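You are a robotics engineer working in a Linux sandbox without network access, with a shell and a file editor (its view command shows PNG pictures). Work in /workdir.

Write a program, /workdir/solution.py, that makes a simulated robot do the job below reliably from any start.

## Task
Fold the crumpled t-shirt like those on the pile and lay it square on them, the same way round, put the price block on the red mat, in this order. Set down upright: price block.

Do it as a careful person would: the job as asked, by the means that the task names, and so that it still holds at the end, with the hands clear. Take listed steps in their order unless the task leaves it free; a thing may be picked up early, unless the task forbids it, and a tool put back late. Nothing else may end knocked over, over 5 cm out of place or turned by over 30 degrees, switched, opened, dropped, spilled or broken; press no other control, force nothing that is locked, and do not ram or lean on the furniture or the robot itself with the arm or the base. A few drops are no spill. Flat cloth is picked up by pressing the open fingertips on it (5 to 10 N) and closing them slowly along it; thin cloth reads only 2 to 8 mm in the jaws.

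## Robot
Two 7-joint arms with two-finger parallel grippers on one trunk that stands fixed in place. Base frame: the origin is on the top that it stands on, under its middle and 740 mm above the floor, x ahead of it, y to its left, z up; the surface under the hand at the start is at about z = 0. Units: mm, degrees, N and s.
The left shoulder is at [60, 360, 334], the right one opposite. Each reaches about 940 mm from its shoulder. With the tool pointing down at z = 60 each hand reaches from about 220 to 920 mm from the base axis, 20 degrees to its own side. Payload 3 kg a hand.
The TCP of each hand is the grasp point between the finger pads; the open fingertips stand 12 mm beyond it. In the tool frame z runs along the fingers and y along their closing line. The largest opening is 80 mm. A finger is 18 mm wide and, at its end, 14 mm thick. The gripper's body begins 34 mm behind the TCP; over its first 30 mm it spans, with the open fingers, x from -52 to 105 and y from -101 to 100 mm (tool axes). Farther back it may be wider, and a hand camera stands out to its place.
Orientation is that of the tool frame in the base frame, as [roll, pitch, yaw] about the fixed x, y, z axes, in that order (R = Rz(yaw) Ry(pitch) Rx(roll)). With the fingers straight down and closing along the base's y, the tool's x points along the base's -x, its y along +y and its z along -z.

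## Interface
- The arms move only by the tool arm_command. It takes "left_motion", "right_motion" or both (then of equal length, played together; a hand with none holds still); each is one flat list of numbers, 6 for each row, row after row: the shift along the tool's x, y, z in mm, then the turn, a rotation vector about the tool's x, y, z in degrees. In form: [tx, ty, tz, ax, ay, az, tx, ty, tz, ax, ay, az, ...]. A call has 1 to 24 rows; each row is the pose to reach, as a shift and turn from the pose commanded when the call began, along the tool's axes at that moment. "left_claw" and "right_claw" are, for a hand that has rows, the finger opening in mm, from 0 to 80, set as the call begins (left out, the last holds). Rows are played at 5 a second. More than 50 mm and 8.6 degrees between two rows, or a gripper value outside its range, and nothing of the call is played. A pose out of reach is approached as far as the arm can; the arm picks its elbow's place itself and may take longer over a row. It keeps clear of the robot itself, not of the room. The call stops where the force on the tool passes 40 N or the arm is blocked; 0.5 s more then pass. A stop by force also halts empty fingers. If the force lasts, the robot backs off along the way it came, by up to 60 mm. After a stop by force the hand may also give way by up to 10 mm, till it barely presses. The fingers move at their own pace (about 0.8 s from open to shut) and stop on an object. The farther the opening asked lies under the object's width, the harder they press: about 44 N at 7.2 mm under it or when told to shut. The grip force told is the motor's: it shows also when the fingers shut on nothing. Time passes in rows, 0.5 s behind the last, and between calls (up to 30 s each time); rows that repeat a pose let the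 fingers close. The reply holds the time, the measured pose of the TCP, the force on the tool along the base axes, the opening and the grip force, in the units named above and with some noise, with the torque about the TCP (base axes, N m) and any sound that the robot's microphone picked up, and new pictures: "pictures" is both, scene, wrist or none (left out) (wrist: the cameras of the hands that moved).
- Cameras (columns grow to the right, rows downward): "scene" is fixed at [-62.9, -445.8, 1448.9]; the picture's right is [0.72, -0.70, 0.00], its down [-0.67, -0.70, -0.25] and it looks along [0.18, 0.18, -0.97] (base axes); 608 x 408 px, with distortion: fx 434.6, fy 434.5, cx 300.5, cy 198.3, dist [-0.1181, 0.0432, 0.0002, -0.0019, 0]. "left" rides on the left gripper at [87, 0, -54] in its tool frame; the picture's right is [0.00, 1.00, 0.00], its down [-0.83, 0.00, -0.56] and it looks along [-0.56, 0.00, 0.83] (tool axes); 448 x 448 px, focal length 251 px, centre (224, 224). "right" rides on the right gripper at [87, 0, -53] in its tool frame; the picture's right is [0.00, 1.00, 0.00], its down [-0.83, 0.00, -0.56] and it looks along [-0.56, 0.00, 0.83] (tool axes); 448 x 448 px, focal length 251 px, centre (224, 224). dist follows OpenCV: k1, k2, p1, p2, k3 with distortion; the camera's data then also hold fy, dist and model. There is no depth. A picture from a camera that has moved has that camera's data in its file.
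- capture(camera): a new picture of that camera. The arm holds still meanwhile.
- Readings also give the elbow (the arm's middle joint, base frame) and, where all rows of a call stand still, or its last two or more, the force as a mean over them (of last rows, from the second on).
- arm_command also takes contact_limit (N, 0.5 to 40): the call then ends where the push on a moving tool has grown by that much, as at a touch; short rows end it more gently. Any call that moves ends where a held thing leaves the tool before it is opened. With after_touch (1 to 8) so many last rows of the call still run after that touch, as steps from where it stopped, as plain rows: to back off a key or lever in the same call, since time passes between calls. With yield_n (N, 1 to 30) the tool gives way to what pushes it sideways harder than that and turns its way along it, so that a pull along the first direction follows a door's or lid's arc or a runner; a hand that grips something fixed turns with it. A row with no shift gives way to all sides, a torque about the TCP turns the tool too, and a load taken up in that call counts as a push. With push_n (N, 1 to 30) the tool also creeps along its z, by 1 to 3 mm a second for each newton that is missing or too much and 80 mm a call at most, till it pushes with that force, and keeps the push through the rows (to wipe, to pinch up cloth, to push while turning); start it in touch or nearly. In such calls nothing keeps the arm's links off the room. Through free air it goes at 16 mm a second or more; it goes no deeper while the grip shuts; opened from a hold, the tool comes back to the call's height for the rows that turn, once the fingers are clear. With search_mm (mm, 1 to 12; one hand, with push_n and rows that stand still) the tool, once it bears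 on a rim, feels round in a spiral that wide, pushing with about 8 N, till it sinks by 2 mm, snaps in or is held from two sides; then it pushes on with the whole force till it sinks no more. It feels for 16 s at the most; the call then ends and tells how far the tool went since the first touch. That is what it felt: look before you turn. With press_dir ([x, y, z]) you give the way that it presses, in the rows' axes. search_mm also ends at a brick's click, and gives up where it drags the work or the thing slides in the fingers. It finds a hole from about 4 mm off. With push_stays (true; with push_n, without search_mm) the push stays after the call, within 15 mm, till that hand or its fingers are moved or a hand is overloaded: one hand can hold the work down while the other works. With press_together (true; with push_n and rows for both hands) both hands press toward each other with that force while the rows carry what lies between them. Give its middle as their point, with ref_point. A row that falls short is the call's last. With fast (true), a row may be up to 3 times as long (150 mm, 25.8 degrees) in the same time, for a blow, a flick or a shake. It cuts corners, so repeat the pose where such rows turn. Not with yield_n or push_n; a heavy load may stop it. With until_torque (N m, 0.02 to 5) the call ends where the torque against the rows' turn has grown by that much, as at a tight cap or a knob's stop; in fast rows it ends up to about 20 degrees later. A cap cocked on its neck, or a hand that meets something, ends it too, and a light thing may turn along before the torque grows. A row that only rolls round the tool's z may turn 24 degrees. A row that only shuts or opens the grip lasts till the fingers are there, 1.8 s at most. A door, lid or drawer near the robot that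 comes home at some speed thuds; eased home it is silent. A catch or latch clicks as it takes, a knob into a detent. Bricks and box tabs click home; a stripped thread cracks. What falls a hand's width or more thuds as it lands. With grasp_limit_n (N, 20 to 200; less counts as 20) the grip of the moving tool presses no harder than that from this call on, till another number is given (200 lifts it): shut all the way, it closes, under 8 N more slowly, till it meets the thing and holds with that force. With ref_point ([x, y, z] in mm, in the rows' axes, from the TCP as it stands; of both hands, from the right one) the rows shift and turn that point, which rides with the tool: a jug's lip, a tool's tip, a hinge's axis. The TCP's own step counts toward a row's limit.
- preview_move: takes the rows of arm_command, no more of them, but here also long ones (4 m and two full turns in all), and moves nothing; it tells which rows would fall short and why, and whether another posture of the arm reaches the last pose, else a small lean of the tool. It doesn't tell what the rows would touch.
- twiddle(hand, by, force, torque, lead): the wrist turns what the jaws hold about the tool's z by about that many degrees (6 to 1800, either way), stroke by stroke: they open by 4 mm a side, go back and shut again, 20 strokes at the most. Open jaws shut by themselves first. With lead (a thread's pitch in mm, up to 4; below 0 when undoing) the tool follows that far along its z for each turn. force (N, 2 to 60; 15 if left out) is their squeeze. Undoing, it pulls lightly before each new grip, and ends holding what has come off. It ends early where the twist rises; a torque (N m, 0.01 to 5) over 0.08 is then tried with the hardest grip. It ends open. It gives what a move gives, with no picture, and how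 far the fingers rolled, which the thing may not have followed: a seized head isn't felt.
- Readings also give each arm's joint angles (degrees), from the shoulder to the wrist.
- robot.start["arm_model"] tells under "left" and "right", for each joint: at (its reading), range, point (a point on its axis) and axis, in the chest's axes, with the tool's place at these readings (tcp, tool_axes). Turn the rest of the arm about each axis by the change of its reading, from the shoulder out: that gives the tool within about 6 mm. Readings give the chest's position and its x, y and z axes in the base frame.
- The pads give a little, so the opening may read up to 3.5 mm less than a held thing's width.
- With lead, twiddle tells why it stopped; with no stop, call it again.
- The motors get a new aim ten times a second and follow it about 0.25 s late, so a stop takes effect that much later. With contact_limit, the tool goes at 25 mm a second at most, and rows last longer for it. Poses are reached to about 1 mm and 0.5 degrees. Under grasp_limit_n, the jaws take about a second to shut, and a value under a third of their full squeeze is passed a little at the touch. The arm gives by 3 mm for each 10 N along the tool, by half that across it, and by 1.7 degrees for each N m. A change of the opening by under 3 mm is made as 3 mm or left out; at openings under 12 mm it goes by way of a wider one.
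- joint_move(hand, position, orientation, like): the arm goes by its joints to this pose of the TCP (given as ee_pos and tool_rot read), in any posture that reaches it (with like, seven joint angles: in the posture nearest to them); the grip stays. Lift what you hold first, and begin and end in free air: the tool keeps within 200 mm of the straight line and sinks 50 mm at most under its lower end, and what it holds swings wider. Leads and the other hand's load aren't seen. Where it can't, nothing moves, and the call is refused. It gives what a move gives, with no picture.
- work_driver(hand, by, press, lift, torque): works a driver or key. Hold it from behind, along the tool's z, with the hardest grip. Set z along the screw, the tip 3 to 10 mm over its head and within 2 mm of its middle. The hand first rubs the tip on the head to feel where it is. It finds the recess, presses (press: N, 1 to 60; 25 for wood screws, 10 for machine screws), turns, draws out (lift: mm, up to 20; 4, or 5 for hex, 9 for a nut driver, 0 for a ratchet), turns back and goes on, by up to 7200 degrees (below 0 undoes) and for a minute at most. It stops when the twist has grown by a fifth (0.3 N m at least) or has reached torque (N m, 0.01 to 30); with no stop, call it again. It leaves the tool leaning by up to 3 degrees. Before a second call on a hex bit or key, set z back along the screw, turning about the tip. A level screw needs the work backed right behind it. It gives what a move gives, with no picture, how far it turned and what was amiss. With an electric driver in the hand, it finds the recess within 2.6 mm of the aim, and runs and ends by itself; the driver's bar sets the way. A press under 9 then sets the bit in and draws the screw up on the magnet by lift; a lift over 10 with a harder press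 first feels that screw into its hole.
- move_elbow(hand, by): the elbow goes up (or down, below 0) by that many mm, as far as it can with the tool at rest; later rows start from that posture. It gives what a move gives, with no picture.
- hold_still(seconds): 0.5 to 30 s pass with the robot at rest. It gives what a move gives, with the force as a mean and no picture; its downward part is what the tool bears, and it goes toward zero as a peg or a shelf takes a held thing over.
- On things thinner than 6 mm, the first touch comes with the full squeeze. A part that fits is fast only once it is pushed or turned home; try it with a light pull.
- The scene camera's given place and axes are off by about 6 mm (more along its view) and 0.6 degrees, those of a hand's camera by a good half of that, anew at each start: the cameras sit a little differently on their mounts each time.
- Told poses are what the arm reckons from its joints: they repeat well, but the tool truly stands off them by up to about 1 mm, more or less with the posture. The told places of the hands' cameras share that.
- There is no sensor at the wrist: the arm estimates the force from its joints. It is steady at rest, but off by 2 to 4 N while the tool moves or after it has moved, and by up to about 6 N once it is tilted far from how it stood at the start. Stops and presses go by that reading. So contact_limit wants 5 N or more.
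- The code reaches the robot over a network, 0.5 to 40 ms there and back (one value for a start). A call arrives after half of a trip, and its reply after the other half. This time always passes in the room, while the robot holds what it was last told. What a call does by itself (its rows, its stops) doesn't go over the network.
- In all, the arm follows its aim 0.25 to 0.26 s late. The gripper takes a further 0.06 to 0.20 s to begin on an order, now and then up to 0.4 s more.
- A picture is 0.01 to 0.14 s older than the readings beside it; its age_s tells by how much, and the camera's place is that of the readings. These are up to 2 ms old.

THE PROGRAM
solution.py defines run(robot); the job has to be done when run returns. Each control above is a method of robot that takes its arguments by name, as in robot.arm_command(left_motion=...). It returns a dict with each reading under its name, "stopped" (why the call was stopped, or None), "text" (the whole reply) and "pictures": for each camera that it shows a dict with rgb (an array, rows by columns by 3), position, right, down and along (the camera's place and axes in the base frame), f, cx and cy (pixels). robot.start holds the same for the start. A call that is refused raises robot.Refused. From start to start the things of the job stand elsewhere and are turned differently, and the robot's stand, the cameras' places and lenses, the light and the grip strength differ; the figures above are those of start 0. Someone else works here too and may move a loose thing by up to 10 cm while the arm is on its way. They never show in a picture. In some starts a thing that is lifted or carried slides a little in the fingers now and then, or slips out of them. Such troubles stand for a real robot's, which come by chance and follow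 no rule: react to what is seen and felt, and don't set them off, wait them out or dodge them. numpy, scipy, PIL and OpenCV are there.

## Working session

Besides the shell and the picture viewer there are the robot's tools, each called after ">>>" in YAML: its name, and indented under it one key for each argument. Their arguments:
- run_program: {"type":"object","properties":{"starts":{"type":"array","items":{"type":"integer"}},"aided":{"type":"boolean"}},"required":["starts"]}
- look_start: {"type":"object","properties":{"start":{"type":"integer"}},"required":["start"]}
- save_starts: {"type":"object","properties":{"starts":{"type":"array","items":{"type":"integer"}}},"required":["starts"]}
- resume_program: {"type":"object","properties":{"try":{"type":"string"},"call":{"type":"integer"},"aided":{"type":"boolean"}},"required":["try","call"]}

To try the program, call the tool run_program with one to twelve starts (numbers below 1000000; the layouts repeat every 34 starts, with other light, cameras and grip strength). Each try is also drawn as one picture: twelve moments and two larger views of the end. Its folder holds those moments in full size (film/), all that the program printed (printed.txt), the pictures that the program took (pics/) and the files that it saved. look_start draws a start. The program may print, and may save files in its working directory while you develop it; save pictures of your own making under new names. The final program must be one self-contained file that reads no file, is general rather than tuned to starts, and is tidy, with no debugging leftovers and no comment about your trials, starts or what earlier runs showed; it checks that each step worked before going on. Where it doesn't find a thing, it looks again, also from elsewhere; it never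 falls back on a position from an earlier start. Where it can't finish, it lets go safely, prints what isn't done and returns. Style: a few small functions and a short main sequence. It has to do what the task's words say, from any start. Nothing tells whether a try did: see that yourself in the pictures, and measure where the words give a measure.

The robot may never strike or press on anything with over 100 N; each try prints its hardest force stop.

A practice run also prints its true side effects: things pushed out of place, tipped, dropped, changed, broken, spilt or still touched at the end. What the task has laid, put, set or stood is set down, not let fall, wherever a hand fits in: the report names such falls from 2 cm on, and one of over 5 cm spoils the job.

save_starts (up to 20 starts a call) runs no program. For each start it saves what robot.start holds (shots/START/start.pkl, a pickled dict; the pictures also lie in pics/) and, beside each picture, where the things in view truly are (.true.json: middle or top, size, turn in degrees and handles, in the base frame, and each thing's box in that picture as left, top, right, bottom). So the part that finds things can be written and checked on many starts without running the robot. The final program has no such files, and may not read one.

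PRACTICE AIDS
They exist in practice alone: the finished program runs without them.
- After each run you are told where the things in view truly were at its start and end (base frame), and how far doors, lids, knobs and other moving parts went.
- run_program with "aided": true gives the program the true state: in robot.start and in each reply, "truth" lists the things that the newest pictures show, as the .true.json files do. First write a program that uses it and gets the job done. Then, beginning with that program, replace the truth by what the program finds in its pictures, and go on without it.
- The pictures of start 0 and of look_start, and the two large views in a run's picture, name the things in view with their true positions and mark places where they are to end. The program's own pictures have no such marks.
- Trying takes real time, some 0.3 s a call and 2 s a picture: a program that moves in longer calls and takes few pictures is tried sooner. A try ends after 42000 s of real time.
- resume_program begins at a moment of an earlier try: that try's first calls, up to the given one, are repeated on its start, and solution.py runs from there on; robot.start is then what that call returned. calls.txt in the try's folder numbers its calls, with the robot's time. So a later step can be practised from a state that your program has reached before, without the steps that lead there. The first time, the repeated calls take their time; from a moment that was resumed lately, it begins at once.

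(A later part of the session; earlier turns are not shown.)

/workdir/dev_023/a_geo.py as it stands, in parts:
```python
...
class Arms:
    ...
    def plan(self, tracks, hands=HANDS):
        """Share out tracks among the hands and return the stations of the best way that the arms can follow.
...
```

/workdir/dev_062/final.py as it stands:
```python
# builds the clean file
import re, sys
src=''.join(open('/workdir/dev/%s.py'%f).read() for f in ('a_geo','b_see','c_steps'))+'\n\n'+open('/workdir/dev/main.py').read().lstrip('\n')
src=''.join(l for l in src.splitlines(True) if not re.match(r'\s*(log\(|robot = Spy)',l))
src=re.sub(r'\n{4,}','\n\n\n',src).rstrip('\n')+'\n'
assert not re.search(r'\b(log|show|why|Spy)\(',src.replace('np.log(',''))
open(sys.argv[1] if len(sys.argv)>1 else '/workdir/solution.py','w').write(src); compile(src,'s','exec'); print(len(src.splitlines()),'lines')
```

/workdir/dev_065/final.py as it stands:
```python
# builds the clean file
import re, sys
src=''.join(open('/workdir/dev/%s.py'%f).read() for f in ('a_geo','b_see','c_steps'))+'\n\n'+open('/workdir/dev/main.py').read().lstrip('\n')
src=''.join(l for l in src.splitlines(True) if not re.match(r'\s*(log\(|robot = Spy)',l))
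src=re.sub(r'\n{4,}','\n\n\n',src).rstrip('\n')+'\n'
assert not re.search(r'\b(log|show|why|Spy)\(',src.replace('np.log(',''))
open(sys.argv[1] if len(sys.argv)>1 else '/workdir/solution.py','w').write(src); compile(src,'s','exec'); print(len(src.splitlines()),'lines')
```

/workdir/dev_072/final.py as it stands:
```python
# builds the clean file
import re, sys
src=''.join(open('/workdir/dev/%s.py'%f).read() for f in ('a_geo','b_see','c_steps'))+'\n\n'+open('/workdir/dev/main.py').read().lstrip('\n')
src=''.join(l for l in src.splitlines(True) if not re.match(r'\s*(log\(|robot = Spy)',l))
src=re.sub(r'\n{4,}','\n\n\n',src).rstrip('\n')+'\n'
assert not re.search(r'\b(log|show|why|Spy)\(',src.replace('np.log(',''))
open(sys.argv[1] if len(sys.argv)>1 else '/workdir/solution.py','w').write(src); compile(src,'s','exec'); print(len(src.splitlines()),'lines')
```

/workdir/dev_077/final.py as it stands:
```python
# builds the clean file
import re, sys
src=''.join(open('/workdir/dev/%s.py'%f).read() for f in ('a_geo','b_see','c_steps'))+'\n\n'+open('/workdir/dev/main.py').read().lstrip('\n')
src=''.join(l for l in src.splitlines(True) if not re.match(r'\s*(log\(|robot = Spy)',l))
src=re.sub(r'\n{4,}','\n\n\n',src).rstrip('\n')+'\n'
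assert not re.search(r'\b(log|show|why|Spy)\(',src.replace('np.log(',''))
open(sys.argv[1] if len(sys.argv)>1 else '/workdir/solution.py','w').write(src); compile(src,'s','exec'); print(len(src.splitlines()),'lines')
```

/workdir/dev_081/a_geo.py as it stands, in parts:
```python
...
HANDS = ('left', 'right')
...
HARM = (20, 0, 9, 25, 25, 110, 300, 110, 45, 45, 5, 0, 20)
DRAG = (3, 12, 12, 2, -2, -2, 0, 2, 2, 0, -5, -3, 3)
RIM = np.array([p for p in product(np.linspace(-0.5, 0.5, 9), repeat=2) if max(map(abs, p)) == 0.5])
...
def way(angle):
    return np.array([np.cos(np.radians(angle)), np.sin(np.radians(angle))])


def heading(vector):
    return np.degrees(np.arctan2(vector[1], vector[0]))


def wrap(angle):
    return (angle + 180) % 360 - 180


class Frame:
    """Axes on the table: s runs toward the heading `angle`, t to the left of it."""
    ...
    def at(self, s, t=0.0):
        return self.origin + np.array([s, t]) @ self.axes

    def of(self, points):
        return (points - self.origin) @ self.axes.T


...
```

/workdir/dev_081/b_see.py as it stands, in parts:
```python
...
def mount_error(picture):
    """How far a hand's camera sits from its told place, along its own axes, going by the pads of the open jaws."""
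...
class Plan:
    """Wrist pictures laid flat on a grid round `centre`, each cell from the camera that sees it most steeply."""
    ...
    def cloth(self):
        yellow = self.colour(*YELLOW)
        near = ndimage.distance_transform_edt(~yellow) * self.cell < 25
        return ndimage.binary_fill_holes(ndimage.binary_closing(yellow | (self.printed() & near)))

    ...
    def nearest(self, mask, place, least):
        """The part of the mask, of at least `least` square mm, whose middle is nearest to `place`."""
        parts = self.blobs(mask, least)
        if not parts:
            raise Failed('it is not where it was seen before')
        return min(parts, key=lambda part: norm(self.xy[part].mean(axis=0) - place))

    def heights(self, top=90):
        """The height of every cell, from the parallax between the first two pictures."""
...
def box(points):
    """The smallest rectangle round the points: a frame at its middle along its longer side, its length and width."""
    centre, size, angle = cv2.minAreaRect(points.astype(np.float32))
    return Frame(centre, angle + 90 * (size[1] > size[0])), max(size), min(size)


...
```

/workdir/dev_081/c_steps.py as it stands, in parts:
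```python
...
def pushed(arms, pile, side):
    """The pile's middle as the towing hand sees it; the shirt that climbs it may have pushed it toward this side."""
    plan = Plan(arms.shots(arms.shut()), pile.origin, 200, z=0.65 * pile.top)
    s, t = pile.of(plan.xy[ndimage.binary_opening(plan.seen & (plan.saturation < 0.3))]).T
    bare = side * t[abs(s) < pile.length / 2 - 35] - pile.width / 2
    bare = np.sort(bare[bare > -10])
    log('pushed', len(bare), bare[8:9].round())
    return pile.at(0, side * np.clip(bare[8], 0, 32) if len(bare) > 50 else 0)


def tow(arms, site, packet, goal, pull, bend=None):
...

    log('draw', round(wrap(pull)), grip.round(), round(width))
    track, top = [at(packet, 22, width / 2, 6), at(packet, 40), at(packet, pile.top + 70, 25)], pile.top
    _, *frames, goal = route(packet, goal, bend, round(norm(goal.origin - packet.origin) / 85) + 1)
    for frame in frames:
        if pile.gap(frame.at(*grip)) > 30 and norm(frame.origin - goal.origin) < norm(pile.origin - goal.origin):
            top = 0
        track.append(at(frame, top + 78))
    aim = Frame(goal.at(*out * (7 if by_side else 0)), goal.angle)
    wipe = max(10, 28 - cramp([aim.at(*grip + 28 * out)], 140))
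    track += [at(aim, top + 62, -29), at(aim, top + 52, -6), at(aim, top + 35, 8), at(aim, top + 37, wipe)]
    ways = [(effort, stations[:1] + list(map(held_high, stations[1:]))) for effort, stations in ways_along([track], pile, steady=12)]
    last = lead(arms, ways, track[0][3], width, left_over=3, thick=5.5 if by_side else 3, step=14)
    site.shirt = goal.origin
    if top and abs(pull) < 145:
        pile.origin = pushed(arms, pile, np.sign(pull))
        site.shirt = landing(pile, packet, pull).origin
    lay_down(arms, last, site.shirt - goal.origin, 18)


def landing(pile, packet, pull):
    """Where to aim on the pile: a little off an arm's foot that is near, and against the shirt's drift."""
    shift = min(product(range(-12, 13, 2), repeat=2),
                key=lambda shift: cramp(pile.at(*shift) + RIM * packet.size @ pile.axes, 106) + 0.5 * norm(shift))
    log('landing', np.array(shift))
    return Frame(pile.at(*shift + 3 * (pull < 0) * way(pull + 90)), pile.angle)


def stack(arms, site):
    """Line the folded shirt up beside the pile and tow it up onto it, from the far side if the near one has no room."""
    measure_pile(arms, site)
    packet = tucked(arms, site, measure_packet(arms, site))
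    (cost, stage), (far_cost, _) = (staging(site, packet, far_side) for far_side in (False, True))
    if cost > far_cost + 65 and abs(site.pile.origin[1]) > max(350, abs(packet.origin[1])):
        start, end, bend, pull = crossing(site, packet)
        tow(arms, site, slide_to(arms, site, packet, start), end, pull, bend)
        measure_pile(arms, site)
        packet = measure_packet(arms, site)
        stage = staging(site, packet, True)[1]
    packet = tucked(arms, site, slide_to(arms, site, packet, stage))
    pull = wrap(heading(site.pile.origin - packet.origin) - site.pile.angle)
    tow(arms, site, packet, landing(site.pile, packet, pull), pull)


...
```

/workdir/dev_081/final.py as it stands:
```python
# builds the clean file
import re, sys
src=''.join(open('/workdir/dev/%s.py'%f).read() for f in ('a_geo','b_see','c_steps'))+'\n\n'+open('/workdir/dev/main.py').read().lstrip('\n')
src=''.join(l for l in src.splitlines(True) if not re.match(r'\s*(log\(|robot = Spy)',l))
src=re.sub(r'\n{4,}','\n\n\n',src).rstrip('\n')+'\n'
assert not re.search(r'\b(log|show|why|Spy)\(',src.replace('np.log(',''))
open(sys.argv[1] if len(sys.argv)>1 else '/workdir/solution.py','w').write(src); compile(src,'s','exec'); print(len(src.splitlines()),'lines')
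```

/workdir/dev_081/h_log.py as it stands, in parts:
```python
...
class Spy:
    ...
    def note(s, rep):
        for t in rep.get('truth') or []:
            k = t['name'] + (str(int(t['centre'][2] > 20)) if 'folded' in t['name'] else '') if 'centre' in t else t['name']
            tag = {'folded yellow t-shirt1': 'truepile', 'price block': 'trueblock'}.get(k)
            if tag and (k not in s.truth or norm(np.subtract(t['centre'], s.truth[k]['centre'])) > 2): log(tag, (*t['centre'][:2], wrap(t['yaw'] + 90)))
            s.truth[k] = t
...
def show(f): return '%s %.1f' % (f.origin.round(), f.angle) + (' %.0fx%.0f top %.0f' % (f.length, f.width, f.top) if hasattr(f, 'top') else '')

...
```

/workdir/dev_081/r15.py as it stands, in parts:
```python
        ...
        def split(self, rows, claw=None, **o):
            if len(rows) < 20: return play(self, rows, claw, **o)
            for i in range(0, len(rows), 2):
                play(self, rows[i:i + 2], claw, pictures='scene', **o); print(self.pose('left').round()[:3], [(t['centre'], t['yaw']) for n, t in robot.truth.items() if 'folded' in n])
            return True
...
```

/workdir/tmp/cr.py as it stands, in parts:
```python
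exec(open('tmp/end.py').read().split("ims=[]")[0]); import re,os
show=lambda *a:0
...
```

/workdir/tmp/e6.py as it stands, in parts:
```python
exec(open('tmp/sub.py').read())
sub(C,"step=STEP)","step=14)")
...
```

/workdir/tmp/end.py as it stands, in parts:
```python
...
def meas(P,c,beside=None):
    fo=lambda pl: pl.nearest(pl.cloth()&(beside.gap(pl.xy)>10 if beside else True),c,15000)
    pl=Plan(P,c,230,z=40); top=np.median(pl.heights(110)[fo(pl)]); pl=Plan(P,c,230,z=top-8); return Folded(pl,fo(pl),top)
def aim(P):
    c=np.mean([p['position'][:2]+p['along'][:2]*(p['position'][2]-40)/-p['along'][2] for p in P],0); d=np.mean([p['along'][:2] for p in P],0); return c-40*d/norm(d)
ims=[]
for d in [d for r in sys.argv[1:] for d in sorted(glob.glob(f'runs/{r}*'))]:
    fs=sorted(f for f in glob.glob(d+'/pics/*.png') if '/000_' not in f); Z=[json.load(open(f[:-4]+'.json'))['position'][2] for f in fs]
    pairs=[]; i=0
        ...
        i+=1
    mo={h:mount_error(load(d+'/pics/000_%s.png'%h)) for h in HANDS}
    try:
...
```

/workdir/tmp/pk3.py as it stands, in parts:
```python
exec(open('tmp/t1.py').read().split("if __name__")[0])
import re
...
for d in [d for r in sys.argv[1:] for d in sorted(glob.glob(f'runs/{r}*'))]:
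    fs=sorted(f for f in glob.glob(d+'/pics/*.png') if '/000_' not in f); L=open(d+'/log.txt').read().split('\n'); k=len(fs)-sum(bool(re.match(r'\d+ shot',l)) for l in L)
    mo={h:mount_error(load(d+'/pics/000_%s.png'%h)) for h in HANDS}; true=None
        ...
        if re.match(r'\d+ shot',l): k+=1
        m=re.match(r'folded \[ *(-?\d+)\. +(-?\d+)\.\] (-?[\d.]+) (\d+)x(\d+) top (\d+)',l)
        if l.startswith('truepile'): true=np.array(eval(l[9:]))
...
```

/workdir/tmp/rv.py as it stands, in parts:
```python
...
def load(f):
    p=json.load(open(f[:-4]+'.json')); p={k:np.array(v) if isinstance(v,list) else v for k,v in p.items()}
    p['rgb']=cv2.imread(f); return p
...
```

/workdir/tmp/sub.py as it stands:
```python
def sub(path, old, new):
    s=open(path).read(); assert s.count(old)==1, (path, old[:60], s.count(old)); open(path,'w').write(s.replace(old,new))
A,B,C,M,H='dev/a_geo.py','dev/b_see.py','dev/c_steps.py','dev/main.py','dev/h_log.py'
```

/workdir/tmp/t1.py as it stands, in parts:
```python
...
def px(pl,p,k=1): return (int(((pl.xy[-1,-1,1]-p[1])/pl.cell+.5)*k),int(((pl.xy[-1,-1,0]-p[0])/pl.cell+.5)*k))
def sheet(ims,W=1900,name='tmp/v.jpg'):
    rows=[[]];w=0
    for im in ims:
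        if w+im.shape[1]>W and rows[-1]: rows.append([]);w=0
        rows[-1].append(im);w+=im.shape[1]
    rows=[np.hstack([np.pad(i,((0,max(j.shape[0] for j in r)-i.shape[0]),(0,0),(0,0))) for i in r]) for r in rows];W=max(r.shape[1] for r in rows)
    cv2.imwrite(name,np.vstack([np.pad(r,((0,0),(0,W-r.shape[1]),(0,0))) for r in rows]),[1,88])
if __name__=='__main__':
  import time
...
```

View /workdir/tmp/v.jpg

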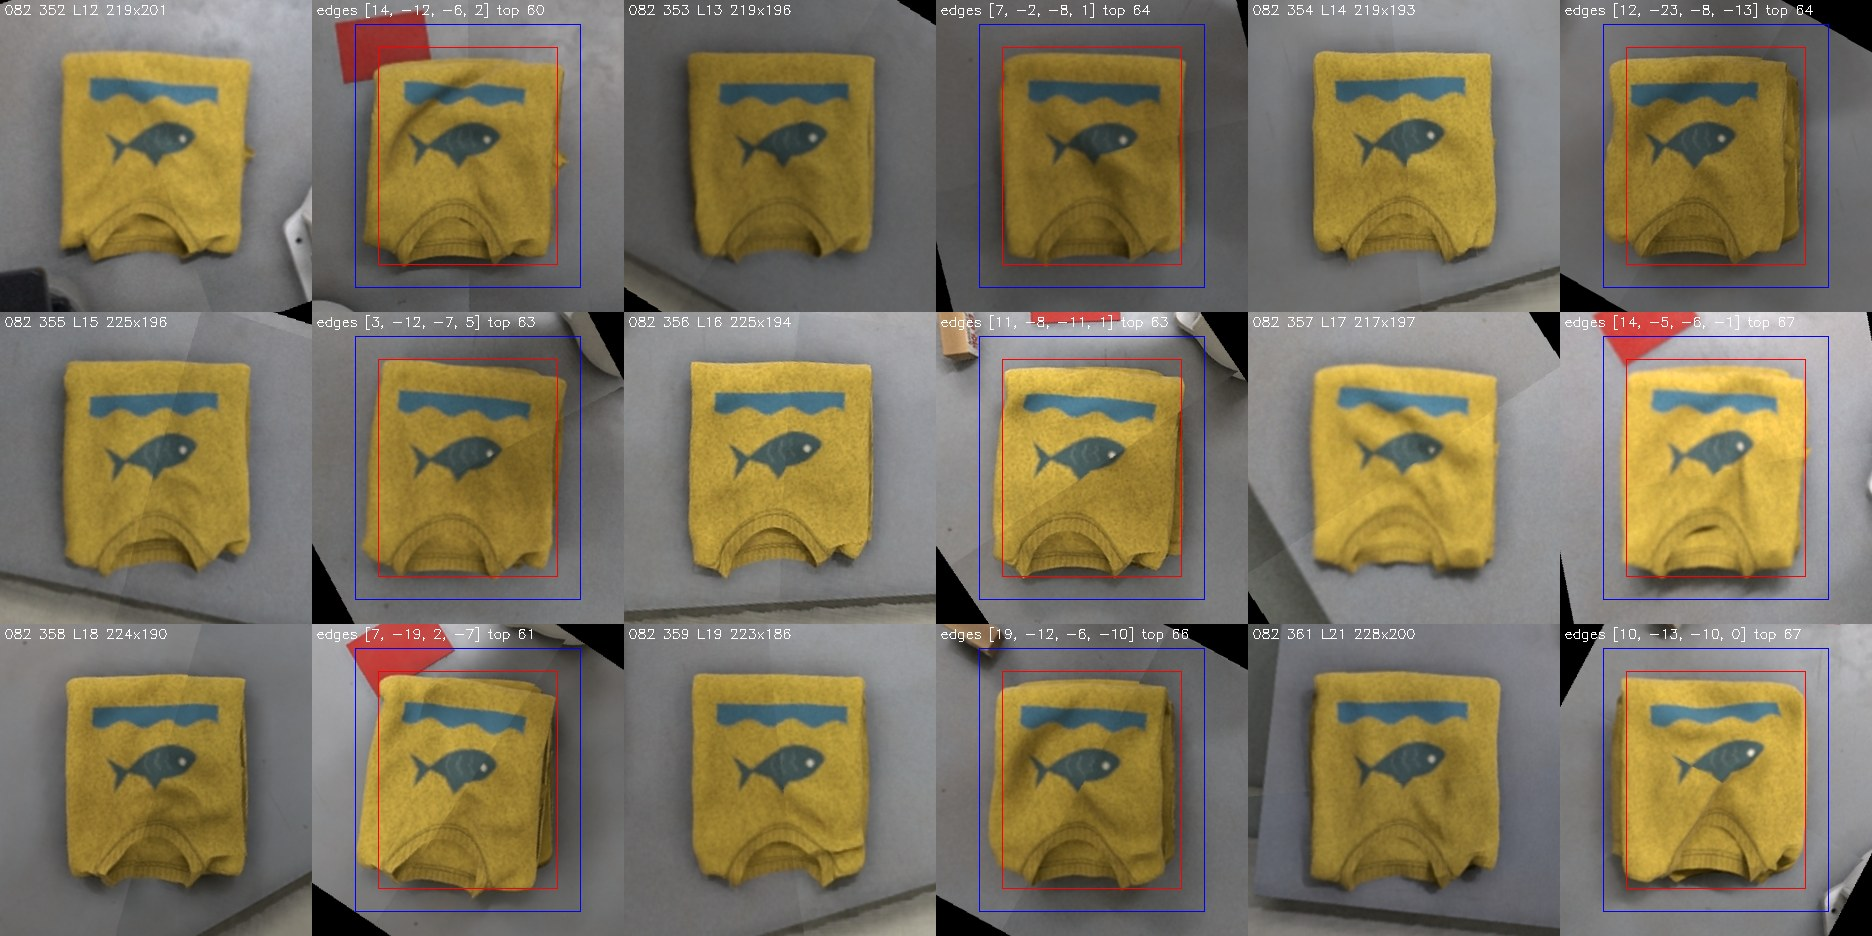

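```bash
cd /workdir; cat > tmp/pk4.py <<'E'
# pk4.py RUN..: without a log: pull, pushed estimate and where the shirt came to lie
exec(open('tmp/end.py').read().split("ims=[]")[0])
ims=[]
for d in [d for r in sys.argv[1:] for d in sorted(glob.glob(f'runs/{r}*'))]:
    fs=sorted(f for f in glob.glob(d+'/pics/*.png') if '/000_' not in f); Z=[json.load(open(f[:-4]+'.json'))['position'][2] for f in fs]
    mo={h:mount_error(load(d+'/pics/000_%s.png'%h)) for h in HANDS}
    def ld(f):
        p=load(f); p['position']=p['position']+mo['left' if 'left' in f else 'right']@np.array([p['right'],p['down'],p['along']]); return p
    pairs=[]; i=0; idx=[]
    while i<len(fs)-1:
        if fs[i][-9:]==fs[i+1][-9:] and 385<Z[i]<425 and 385<Z[i+1]<425: pairs.append([ld(f) for f in fs[i:i+2]]); idx.append(i); i+=1
        i+=1
    try:
        pile=meas(pairs[0],aim(pairs[0]))
        for P in pairs[1:-1]:
            if norm(aim(P)-pile.origin)<110: pile=meas(P,pile.origin)
        pk=meas(pairs[-2],aim(pairs[-2]),pile); whole=meas(pairs[-1],pile.origin)
    except Exception as e: continue
    pull=wrap(heading(pile.origin-pk.origin)-pile.angle); est=None
    if idx[-1]-idx[-2]==3:
        p=ld(fs[idx[-1]-1])
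        class A: shots=lambda s,h:[p]; shut=lambda s:0
        est=round(pile.of(pushed(A(),pile,np.sign(pull)))[1]); pl=Plan([p],pile.origin,200,z=.65*pile.top); im=show(pl,pl.seen&(pl.saturation<.3),1.5)
        cv2.polylines(im,[np.array([px(pl,pile.at(*(pile.size/2*q)),1.5) for q in ((1,1),(1,-1),(-1,-1),(-1,1))])],True,(0,0,255)); cv2.putText(im,d[-3:]+' %d'%est,(4,14),0,.45,(255,255,255),1); ims.append(im)
    sh=whole.plan.nearest(whole.plan.cloth()&(whole.plan.heights(110)>whole.top-17),pile.origin,15000); st=pile.of(whole.plan.xy[sh]); lo,hi=np.percentile(st,[.3,99.7],axis=0)
    print(d[5:],'L%d'%(int(d.split('start')[1])%34),'pull %d'%pull,'pushed',est,'mid',((lo+hi)/2).round(),'turn %.0f'%((box(st)[0].angle+45)%90-45),'size',(hi-lo).round(),'pk',pk.size.round(),'%.0f'%wrap(pk.angle-pile.angle))
if ims: sheet(ims,1900)
E
python3 tmp/pk4.py 070 081 082
```

```text
070_start340 L0 pull -132 pushed None mid [-2. -0.] turn 3 size [215. 198.] pk [227. 190.] -1
070_start341 L1 pull -152 pushed None mid [-2.  1.] turn 2 size [220. 197.] pk [227. 196.] -1
070_start342 L2 pull 132 pushed None mid [-2. -1.] turn -2 size [220. 193.] pk [234. 198.] 3
070_start343 L3 pull -111 pushed None mid [ 4. -8.] turn -3 size [202. 199.] pk [215. 199.] 1
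070_start344 L4 pull -152 pushed None mid [-1. -3.] turn -0 size [217. 191.] pk [222. 195.] 1
070_start345 L5 pull -82 pushed None mid [ 5. -2.] turn 1 size [218. 199.] pk [224. 202.] -0
070_start346 L6 pull -147 pushed None mid [ 6. -6.] turn 1 size [215. 199.] pk [225. 200.] 0
070_start347 L7 pull 151 pushed None mid [-2. -3.] turn -1 size [216. 194.] pk [225. 194.] 1
070_start348 L8 pull -146 pushed None mid [-8.  7.] turn 5 size [227. 197.] pk [231. 196.] 0
070_start349 L9 pull -86 pushed None mid [ 4. -5.] turn 2 size [213. 191.] pk [226. 193.] 1
070_start350 L10 pull -97 pushed None mid [  4. -10.] turn 1 size [212. 209.] pk [226. 213.] 0
070_start351 L11 pull -142 pushed None mid [-5.  7.] turn 6 size [227. 201.] pk [217. 192.] -0
081_start478 L2 pull 130 pushed 0 mid [-1.  0.] turn 0 size [208. 206.] pk [220. 207.] -0
081_start483 L7 pull 152 pushed None mid [ 2. -3.] turn 1 size [213. 197.] pk [224. 198.] 3
081_start485 L9 pull -87 pushed -16 mid [ -1. -21.] turn 5 size [215. 208.] pk [221. 194.] 1
081_start486 L10 pull -97 pushed -6 mid [ 7. -5.] turn -3 size [211. 195.] pk [225. 189.] 1
081_start488 L12 pull -101 pushed -3 mid [  1. -10.] turn -0 size [207. 200.] pk [221. 191.] 1
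081_start497 L21 pull 133 pushed 13 mid [-2.  5.] turn -0 size [221. 197.] pk [231. 199.] 2
081_start499 L23 pull -88 pushed -25 mid [ -7. -21.] turn 5 size [212. 205.] pk [220. 194.] -0
081_start501 L25 pull -103 pushed 0 mid [ 6. -2.] turn -3 size [211. 201.] pk [229. 192.] -2
081_start503 L27 pull 127 pushed 0 mid [-1. -9.] turn -3 size [211. 234.] pk [226. 235.] 1
081_start507 L31 pull 111 pushed 10 mid [-1.  7.] turn -1 size [206. 204.] pk [228. 203.] 3
081_start508 L32 pull -88 pushed -14 mid [-2. -2.] turn 4 size [214. 191.] pk [222. 197.] 1
081_start512 L2 pull 126 pushed 0 mid [ 2. -0.] turn 5 size [220. 207.] pk [233. 200.] 2
082_start352 L12 pull -102 pushed 0 mid [ 4. -5.] turn -4 size [209. 203.] pk [219. 202.] -0
082_start353 L13 pull -148 pushed None mid [-1. -0.] turn -1 size [213. 192.] pk [220. 196.] -1
082_start354 L14 pull -106 pushed -13 mid [  2. -18.] turn -2 size [209. 198.] pk [220. 193.] 1
082_start355 L15 pull -147 pushed None mid [-1. -4.] turn -4 size [218. 203.] pk [225. 197.] -1
082_start356 L16 pull -137 pushed 0 mid [ 0. -4.] turn -0 size [207. 197.] pk [225. 194.] -1
082_start357 L17 pull 153 pushed None mid [ 4. -3.] turn -1 size [208. 192.] pk [217. 197.] 1
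082_start358 L18 pull -167 pushed None mid [  4. -13.] turn -7 size [223. 200.] pk [225. 191.] 2
082_start359 L19 pull -107 pushed -6 mid [  6. -11.] turn -0 size [205. 190.] pk [223. 187.] 1
082_start361 L21 pull 131 pushed 0 mid [-2. -5.] turn -2 size [209. 202.] pk [229. 201.] -1
```

View /workdir/tmp/v.jpg

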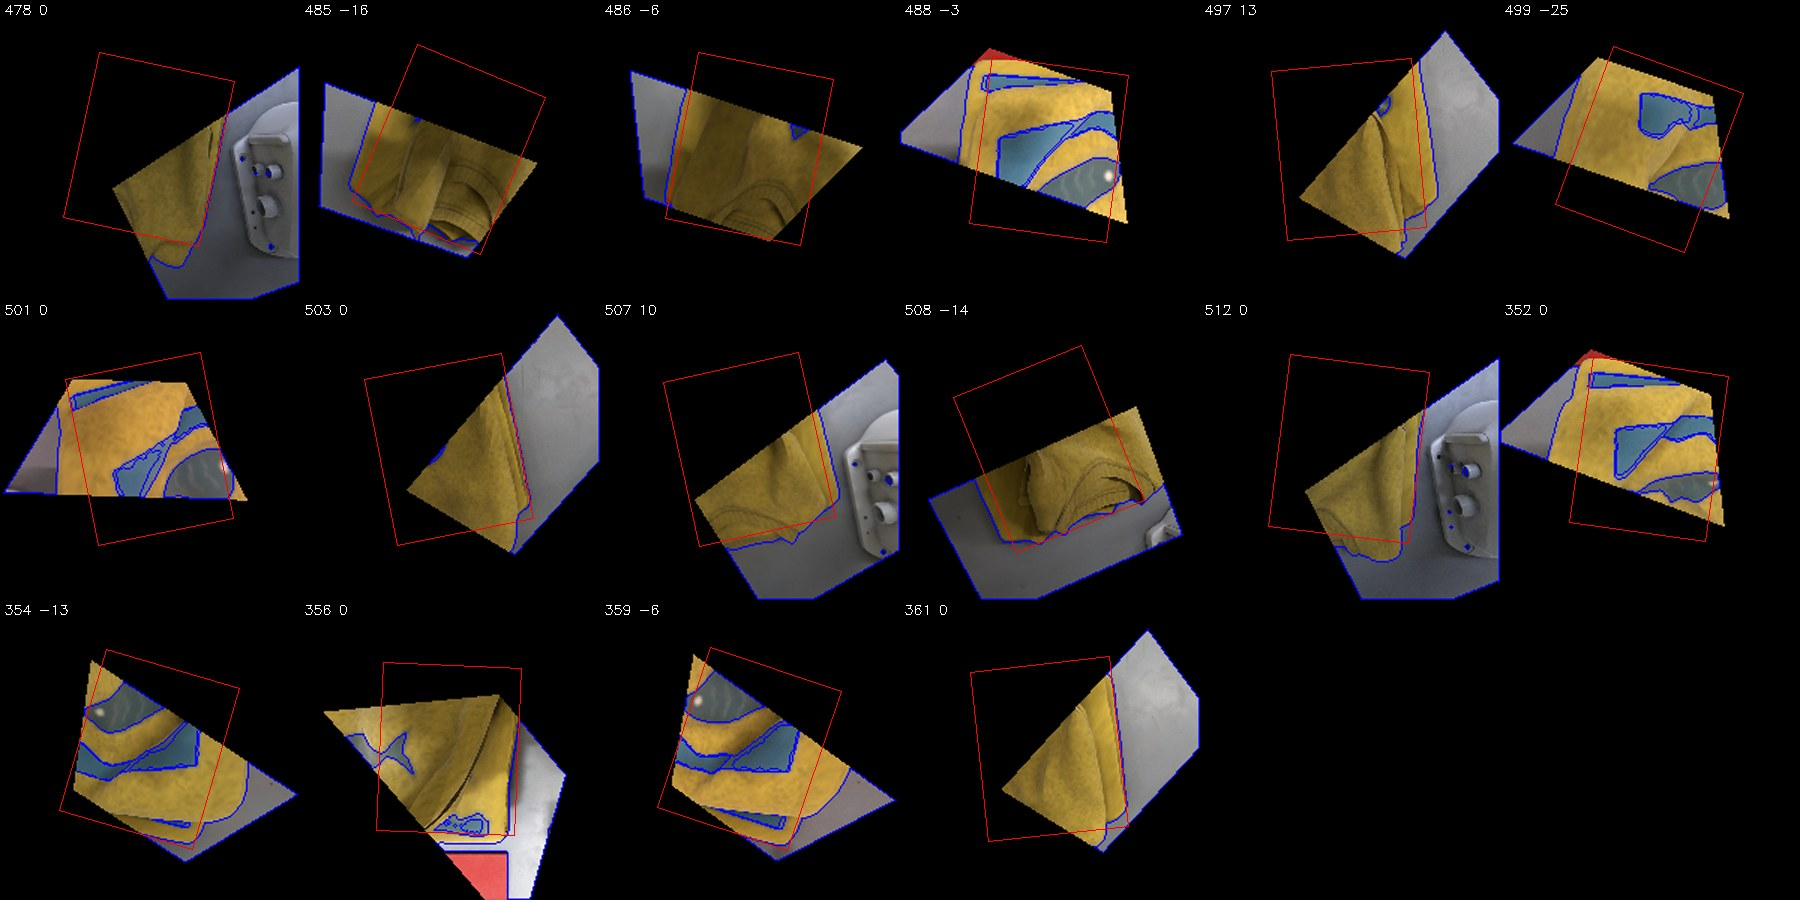

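```bash
cd /workdir; cat > tmp/pk5.py <<'E'
exec(open('tmp/t1.py').read().split("if __name__")[0])
import re
def ests(p,pile,side):
    pl=Plan([p],pile.origin,200,z=.65*pile.top); s,t=pile.of(pl.xy[ndimage.binary_opening(pl.seen&(pl.saturation<0.3))]).T; out=[]
    for m in (35,22,14,8):
        b=side*t[(s>m-pile.size[0]/2)&(s<pile.size[0]/2-35)]-pile.size[1]/2; b=np.sort(b[b>-10]); out.append(round(b[8]) if len(b)>50 else None)
    return out
for d in [d for r in ('077','081') for d in sorted(glob.glob(f'runs/{r}*'))]:
    fs=sorted(f for f in glob.glob(d+'/pics/*.png') if '/000_' not in f); L=open(d+'/log.txt').read().split('\n'); k=len(fs)-sum(bool(re.match(r'\d+ shot',l)) for l in L)
    mo={h:mount_error(load(d+'/pics/000_%s.png'%h)) for h in HANDS}; true=None
    for l in L:
        if re.match(r'\d+ shot',l): k+=1
        m=re.match(r'folded \[ *(-?\d+)\. +(-?\d+)\.\] (-?[\d.]+) (\d+)x(\d+) top (\d+)',l)
        if l.startswith('truepile'): true=np.array(eval(l[9:]))
        if m:
            v=list(map(float,m.groups()))
            if norm(np.subtract(v[:2],true[:2]))<15 and v[5]<45: pile=Frame(v[:2],v[2]); pile.size=np.array(v[3:5]); t0=true; pile.top=v[5]
        if l.startswith('draw'): pull=float(l.split()[1])
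        if re.match('peek1 1|pushed',l):
            p=load(fs[k-1]); h='left' if 'left' in fs[k-1] else 'right'; p['position']=p['position']+mo[h]@np.array([p['right'],p['down'],p['along']])
            print(d[5:],pull,'true',round((true[:2]-t0[:2])@way(pile.angle+90*np.sign(pull))),ests(p,pile,np.sign(pull)))
E
python3 tmp/pk5.py; python3 - <<'E'
s=open('/workdir/tmp/pk4.py').read()
s=s.replace("est=round(pile.of(pushed(A(),pile,np.sign(pull)))[1]);","est=0; print('   ',ests(p,pile,np.sign(pull)));")
t=open('/workdir/tmp/pk5.py').read(); t=t[t.index('def ests'):t.index('for d in [')]
open('/workdir/tmp/pk6.py','w').write(s.replace("ims=[]\nfor d",t+"ims=[]\nfor d"))
E
python3 tmp/pk6.py 082_start35[2469] 082_start361 | cut -c1-40
```

```text
077_start444 132.0 true 0 [-8, -9, -9, -9]
077_start447 -87.0 true 12 [12, 12, 12, 12]
077_start449 152.0 true -22 [-1, -2, -5, -7]
077_start451 -87.0 true 5 [12, 12, 12, 12]
077_start452 -98.0 true 19 [12, 11, 11, 11]
077_start454 -103.0 true 0 [3, 2, 2, 1]
077_start463 127.0 true 14 [8, 8, 8, 8]
077_start465 -83.0 true 11 [19, 19, 19, 19]
077_start473 117.0 true 24 [26, 26, 26, 26]
077_start475 -92.0 true 9 [8, 8, 8, 8]
081_start478 132.0 true 0 [-4, -4, -4, -4]
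081_start485 -87.0 true 14 [16, 16, 16, 16]
081_start486 -98.0 true 0 [6, 6, 6, 6]
081_start488 -102.0 true 15 [3, 2, 2, 2]
081_start497 133.0 true 17 [14, 13, 13, 12]
081_start499 -88.0 true 15 [25, 25, 25, 25]
081_start501 -102.0 true 6 [-3, -5, -5, -5]
081_start503 127.0 true 0 [-1, -1, -1, -1]
081_start507 111.0 true 10 [11, 11, 11, 11]
081_start508 -88.0 true 11 [14, 14, 14, 14]
081_start512 127.0 true 0 [-3, -3, -3, -3]
    [0, -4, -4, -4]
082_start352 L12 pull -102 pushed 0 mid 
    [13, 7, 5, 3]
082_start354 L14 pull -106 pushed 0 mid 
    [-9, -9, -9, -9]
082_start356 L16 pull -137 pushed 0 mid 
    [6, 4, 3, 1]
082_start359 L19 pull -107 pushed 0 mid 
    [0, 0, -1, -1]
082_start361 L21 pull 131 pushed 0 mid [
```

```bash
cd /workdir; cat > tmp/e7.py <<'E'
exec(open('tmp/sub.py').read())
sub(C,"t[abs(s) < pile.length / 2 - 35]","t[abs(s + 12) < pile.length / 2 - 23]")
sub(C,"def landing(pile, packet, pull):","def landing(pile, packet):")
sub(C,"a little off an arm's foot that is near, and against the shirt's drift.","a little off an arm's foot that is near.")
sub(C,"pile.at(*shift + 3 * (pull < 0) * way(pull + 90))","pile.at(*shift)")
sub(C,"landing(pile, packet, pull).origin","landing(pile, packet).origin")
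sub(C,"landing(site.pile, packet, pull), pull)","landing(site.pile, packet), pull)")
sub(C,"(7 if by_side else 0)","(5 if by_side else 0)")
sub(A,"DRAG = (3, 12, 12, 2, -2, -2, 0, 2, 2, 0, -5, -3, 3)","DRAG = (1, 9, 11, 2, -2, -2, 0, 2, 2, 0, -5, -3, 1)")
E
python3 tmp/e7.py; cat > tmp/a3.py <<'E'
# a3.py run_start..: every two-hand look, without a log
exec(open('tmp/t1.py').read().split("if __name__")[0])
ims=[]
for r in sys.argv[1:]:
    fs=sorted(f for f in glob.glob('runs/'+r+'/pics/*.png') if '/000_' not in f)[4:]
    for a,b in zip(fs,fs[1:]):
        if 'left' in a and 'right' in b and int(b.split('/')[-1][:3])==int(a.split('/')[-1][:3])+1:
            P=[load(a),load(b)]
            if 430<P[0]['position'][2]<500:
                pl=Plan(P,np.array([220,-50]),(270,300),cell=1.6,z=5); im=show(pl); cv2.putText(im,r[-3:]+' '+a.split('/')[-1][:3],(2,12),0,.45,(255,255,255),1); ims.append(im)
sheet(ims,1900)
E
python3 tmp/a3.py 082_start360 081_start503; grep -E "^(flat|  grip|aside|strip|drift|NOT|FAILED)" runs/081_start503/log.txt
```

```text
flat [65.  5.] 2.5 328 0.984 380.0
  grip 58 -136 -86 39
  grip 326 -214 -86 84
aside [  71. -115.] 2.5 [125. 315.]
  grip 54 106 46 48
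  grip 320 139 46 55
aside [   8. -166.] 0.0 [130. 320.]
strip [   8. -158.] -2.0 437.0 421 38 78 w 180
strip [   8. -158.] -2.0 437.0 420 38 -72 w 180
drift 57 10 w 204
FAILED move_block the block is not in the jaws
```

View /workdir/tmp/v.jpg

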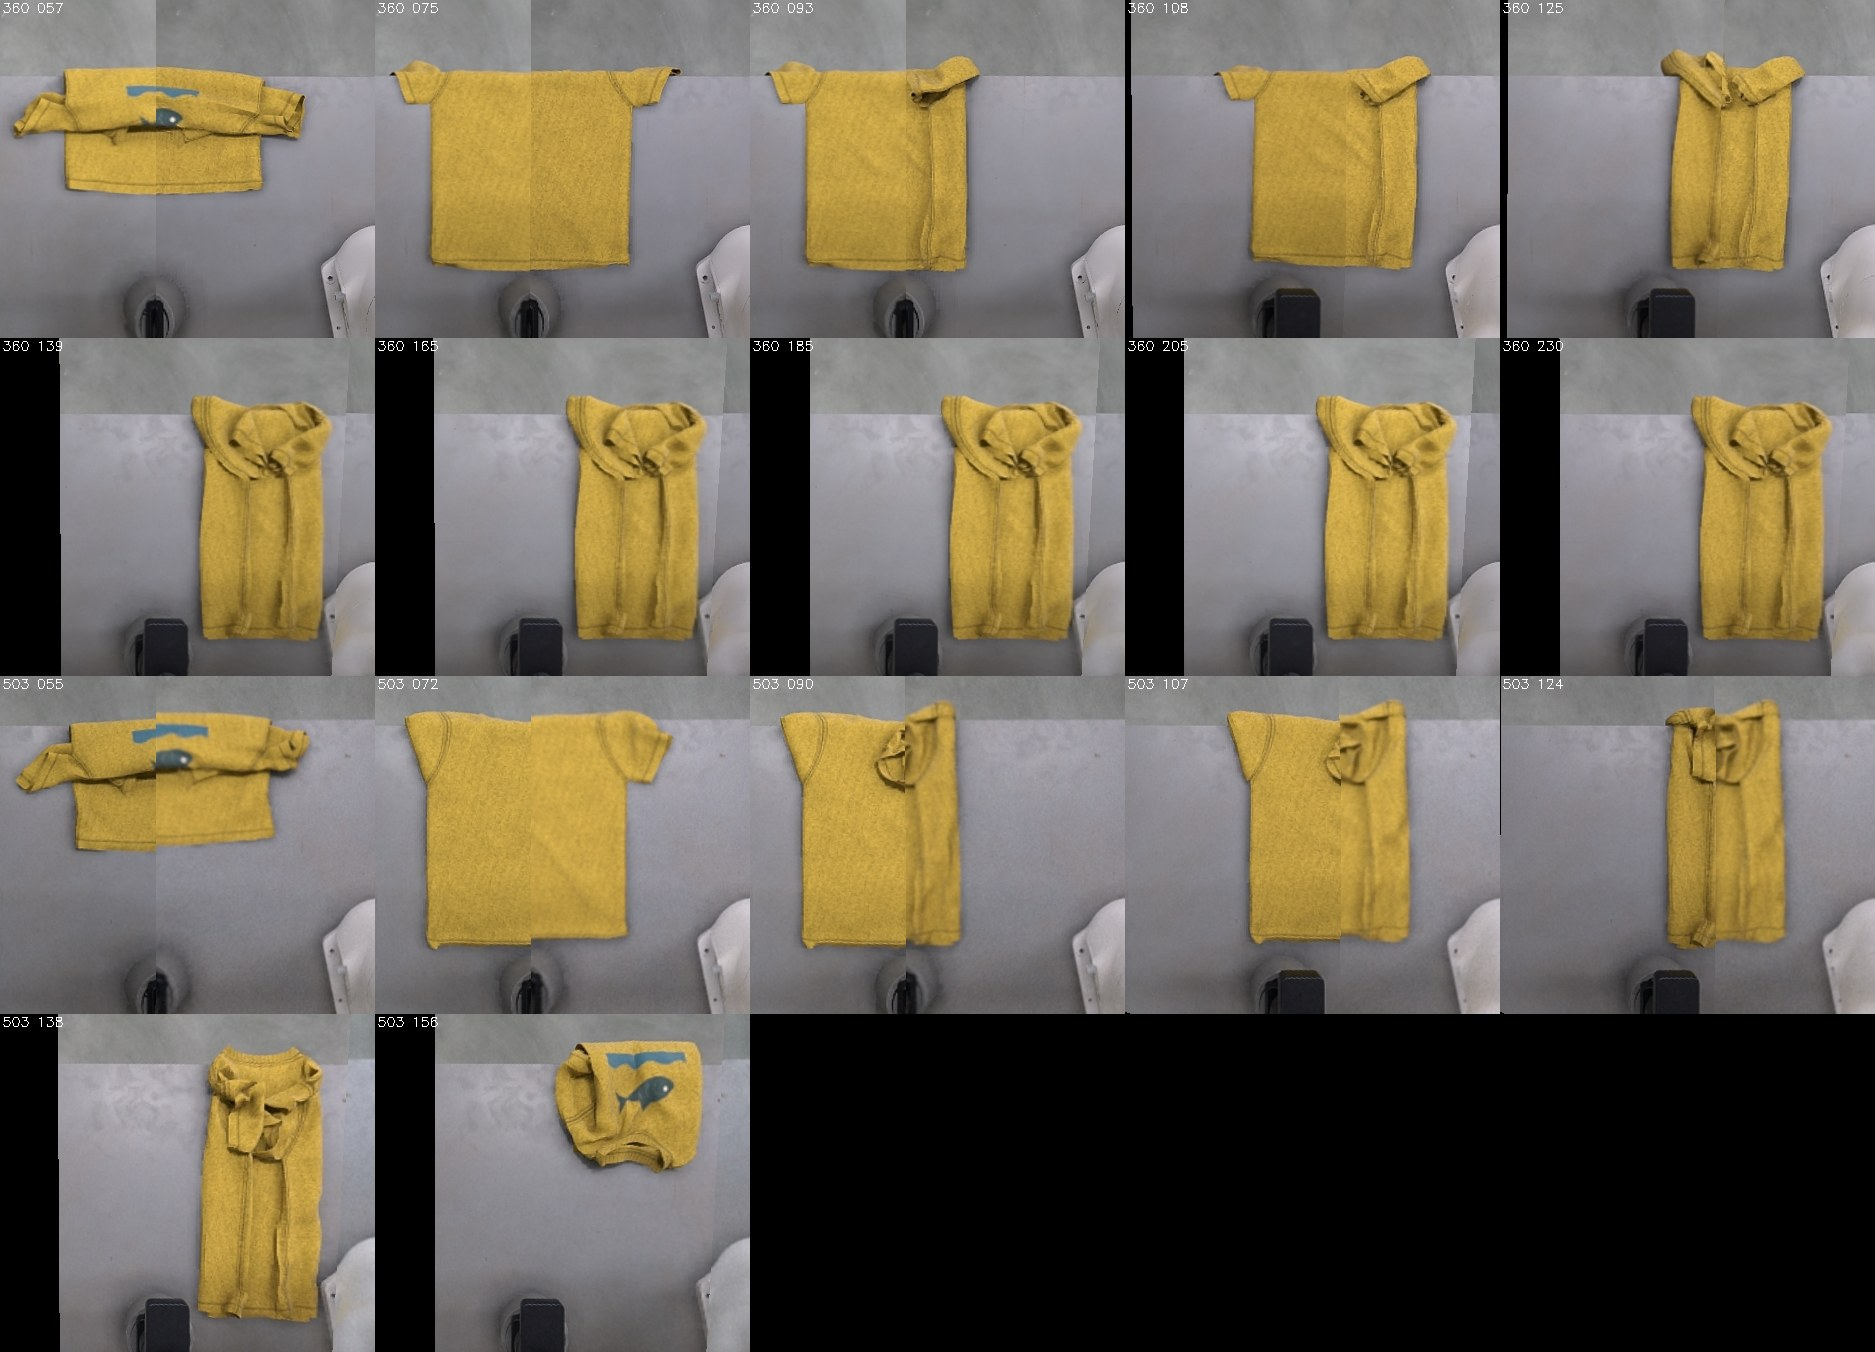

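```bash
cd /workdir; python3 dev/final.py; python3 tmp/chk.py; python3 -m py_compile solution.py; diff tmp/final_082.py solution.py; cp solution.py tmp/final_083.py; ls runs | grep -E 'start(36[2-9]|37[0-3]|10[2-9][0-9])$'
```

```text
1261 lines
long open_out 28
long tow 30
unused def run
1262 lines; over 130: 24 over 140: []
49c49
< DRAG = (3, 12, 12, 2, -2, -2, 0, 2, 2, 0, -5, -3, 3)
---
> DRAG = (1, 9, 11, 2, -2, -2, 0, 2, 2, 0, -5, -3, 1)
1092c1092
<     bare = side * t[abs(s) < pile.length / 2 - 35] - pile.width / 2
---
>     bare = side * t[abs(s + 12) < pile.length / 2 - 23] - pile.width / 2
1118c1118
<     aim = Frame(goal.at(*out * (7 if by_side else 0)), goal.angle)
---
>     aim = Frame(goal.at(*out * (5 if by_side else 0)), goal.angle)
1126c1126
<         site.shirt = landing(pile, packet, pull).origin
---
>         site.shirt = landing(pile, packet).origin
1130,1131c1130,1131
< def landing(pile, packet, pull):
<     """Where to aim on the pile: a little off an arm's foot that is near, and against the shirt's drift."""
---
> def landing(pile, packet):
>     """Where to aim on the pile: a little off an arm's foot that is near."""
1134c1134
<     return Frame(pile.at(*shift + 3 * (pull < 0) * way(pull + 90)), pile.angle)
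---
>     return Frame(pile.at(*shift), pile.angle)
1150c1150
<     tow(arms, site, packet, landing(site.pile, packet, pull), pull)
---
>     tow(arms, site, packet, landing(site.pile, packet), pull)
```

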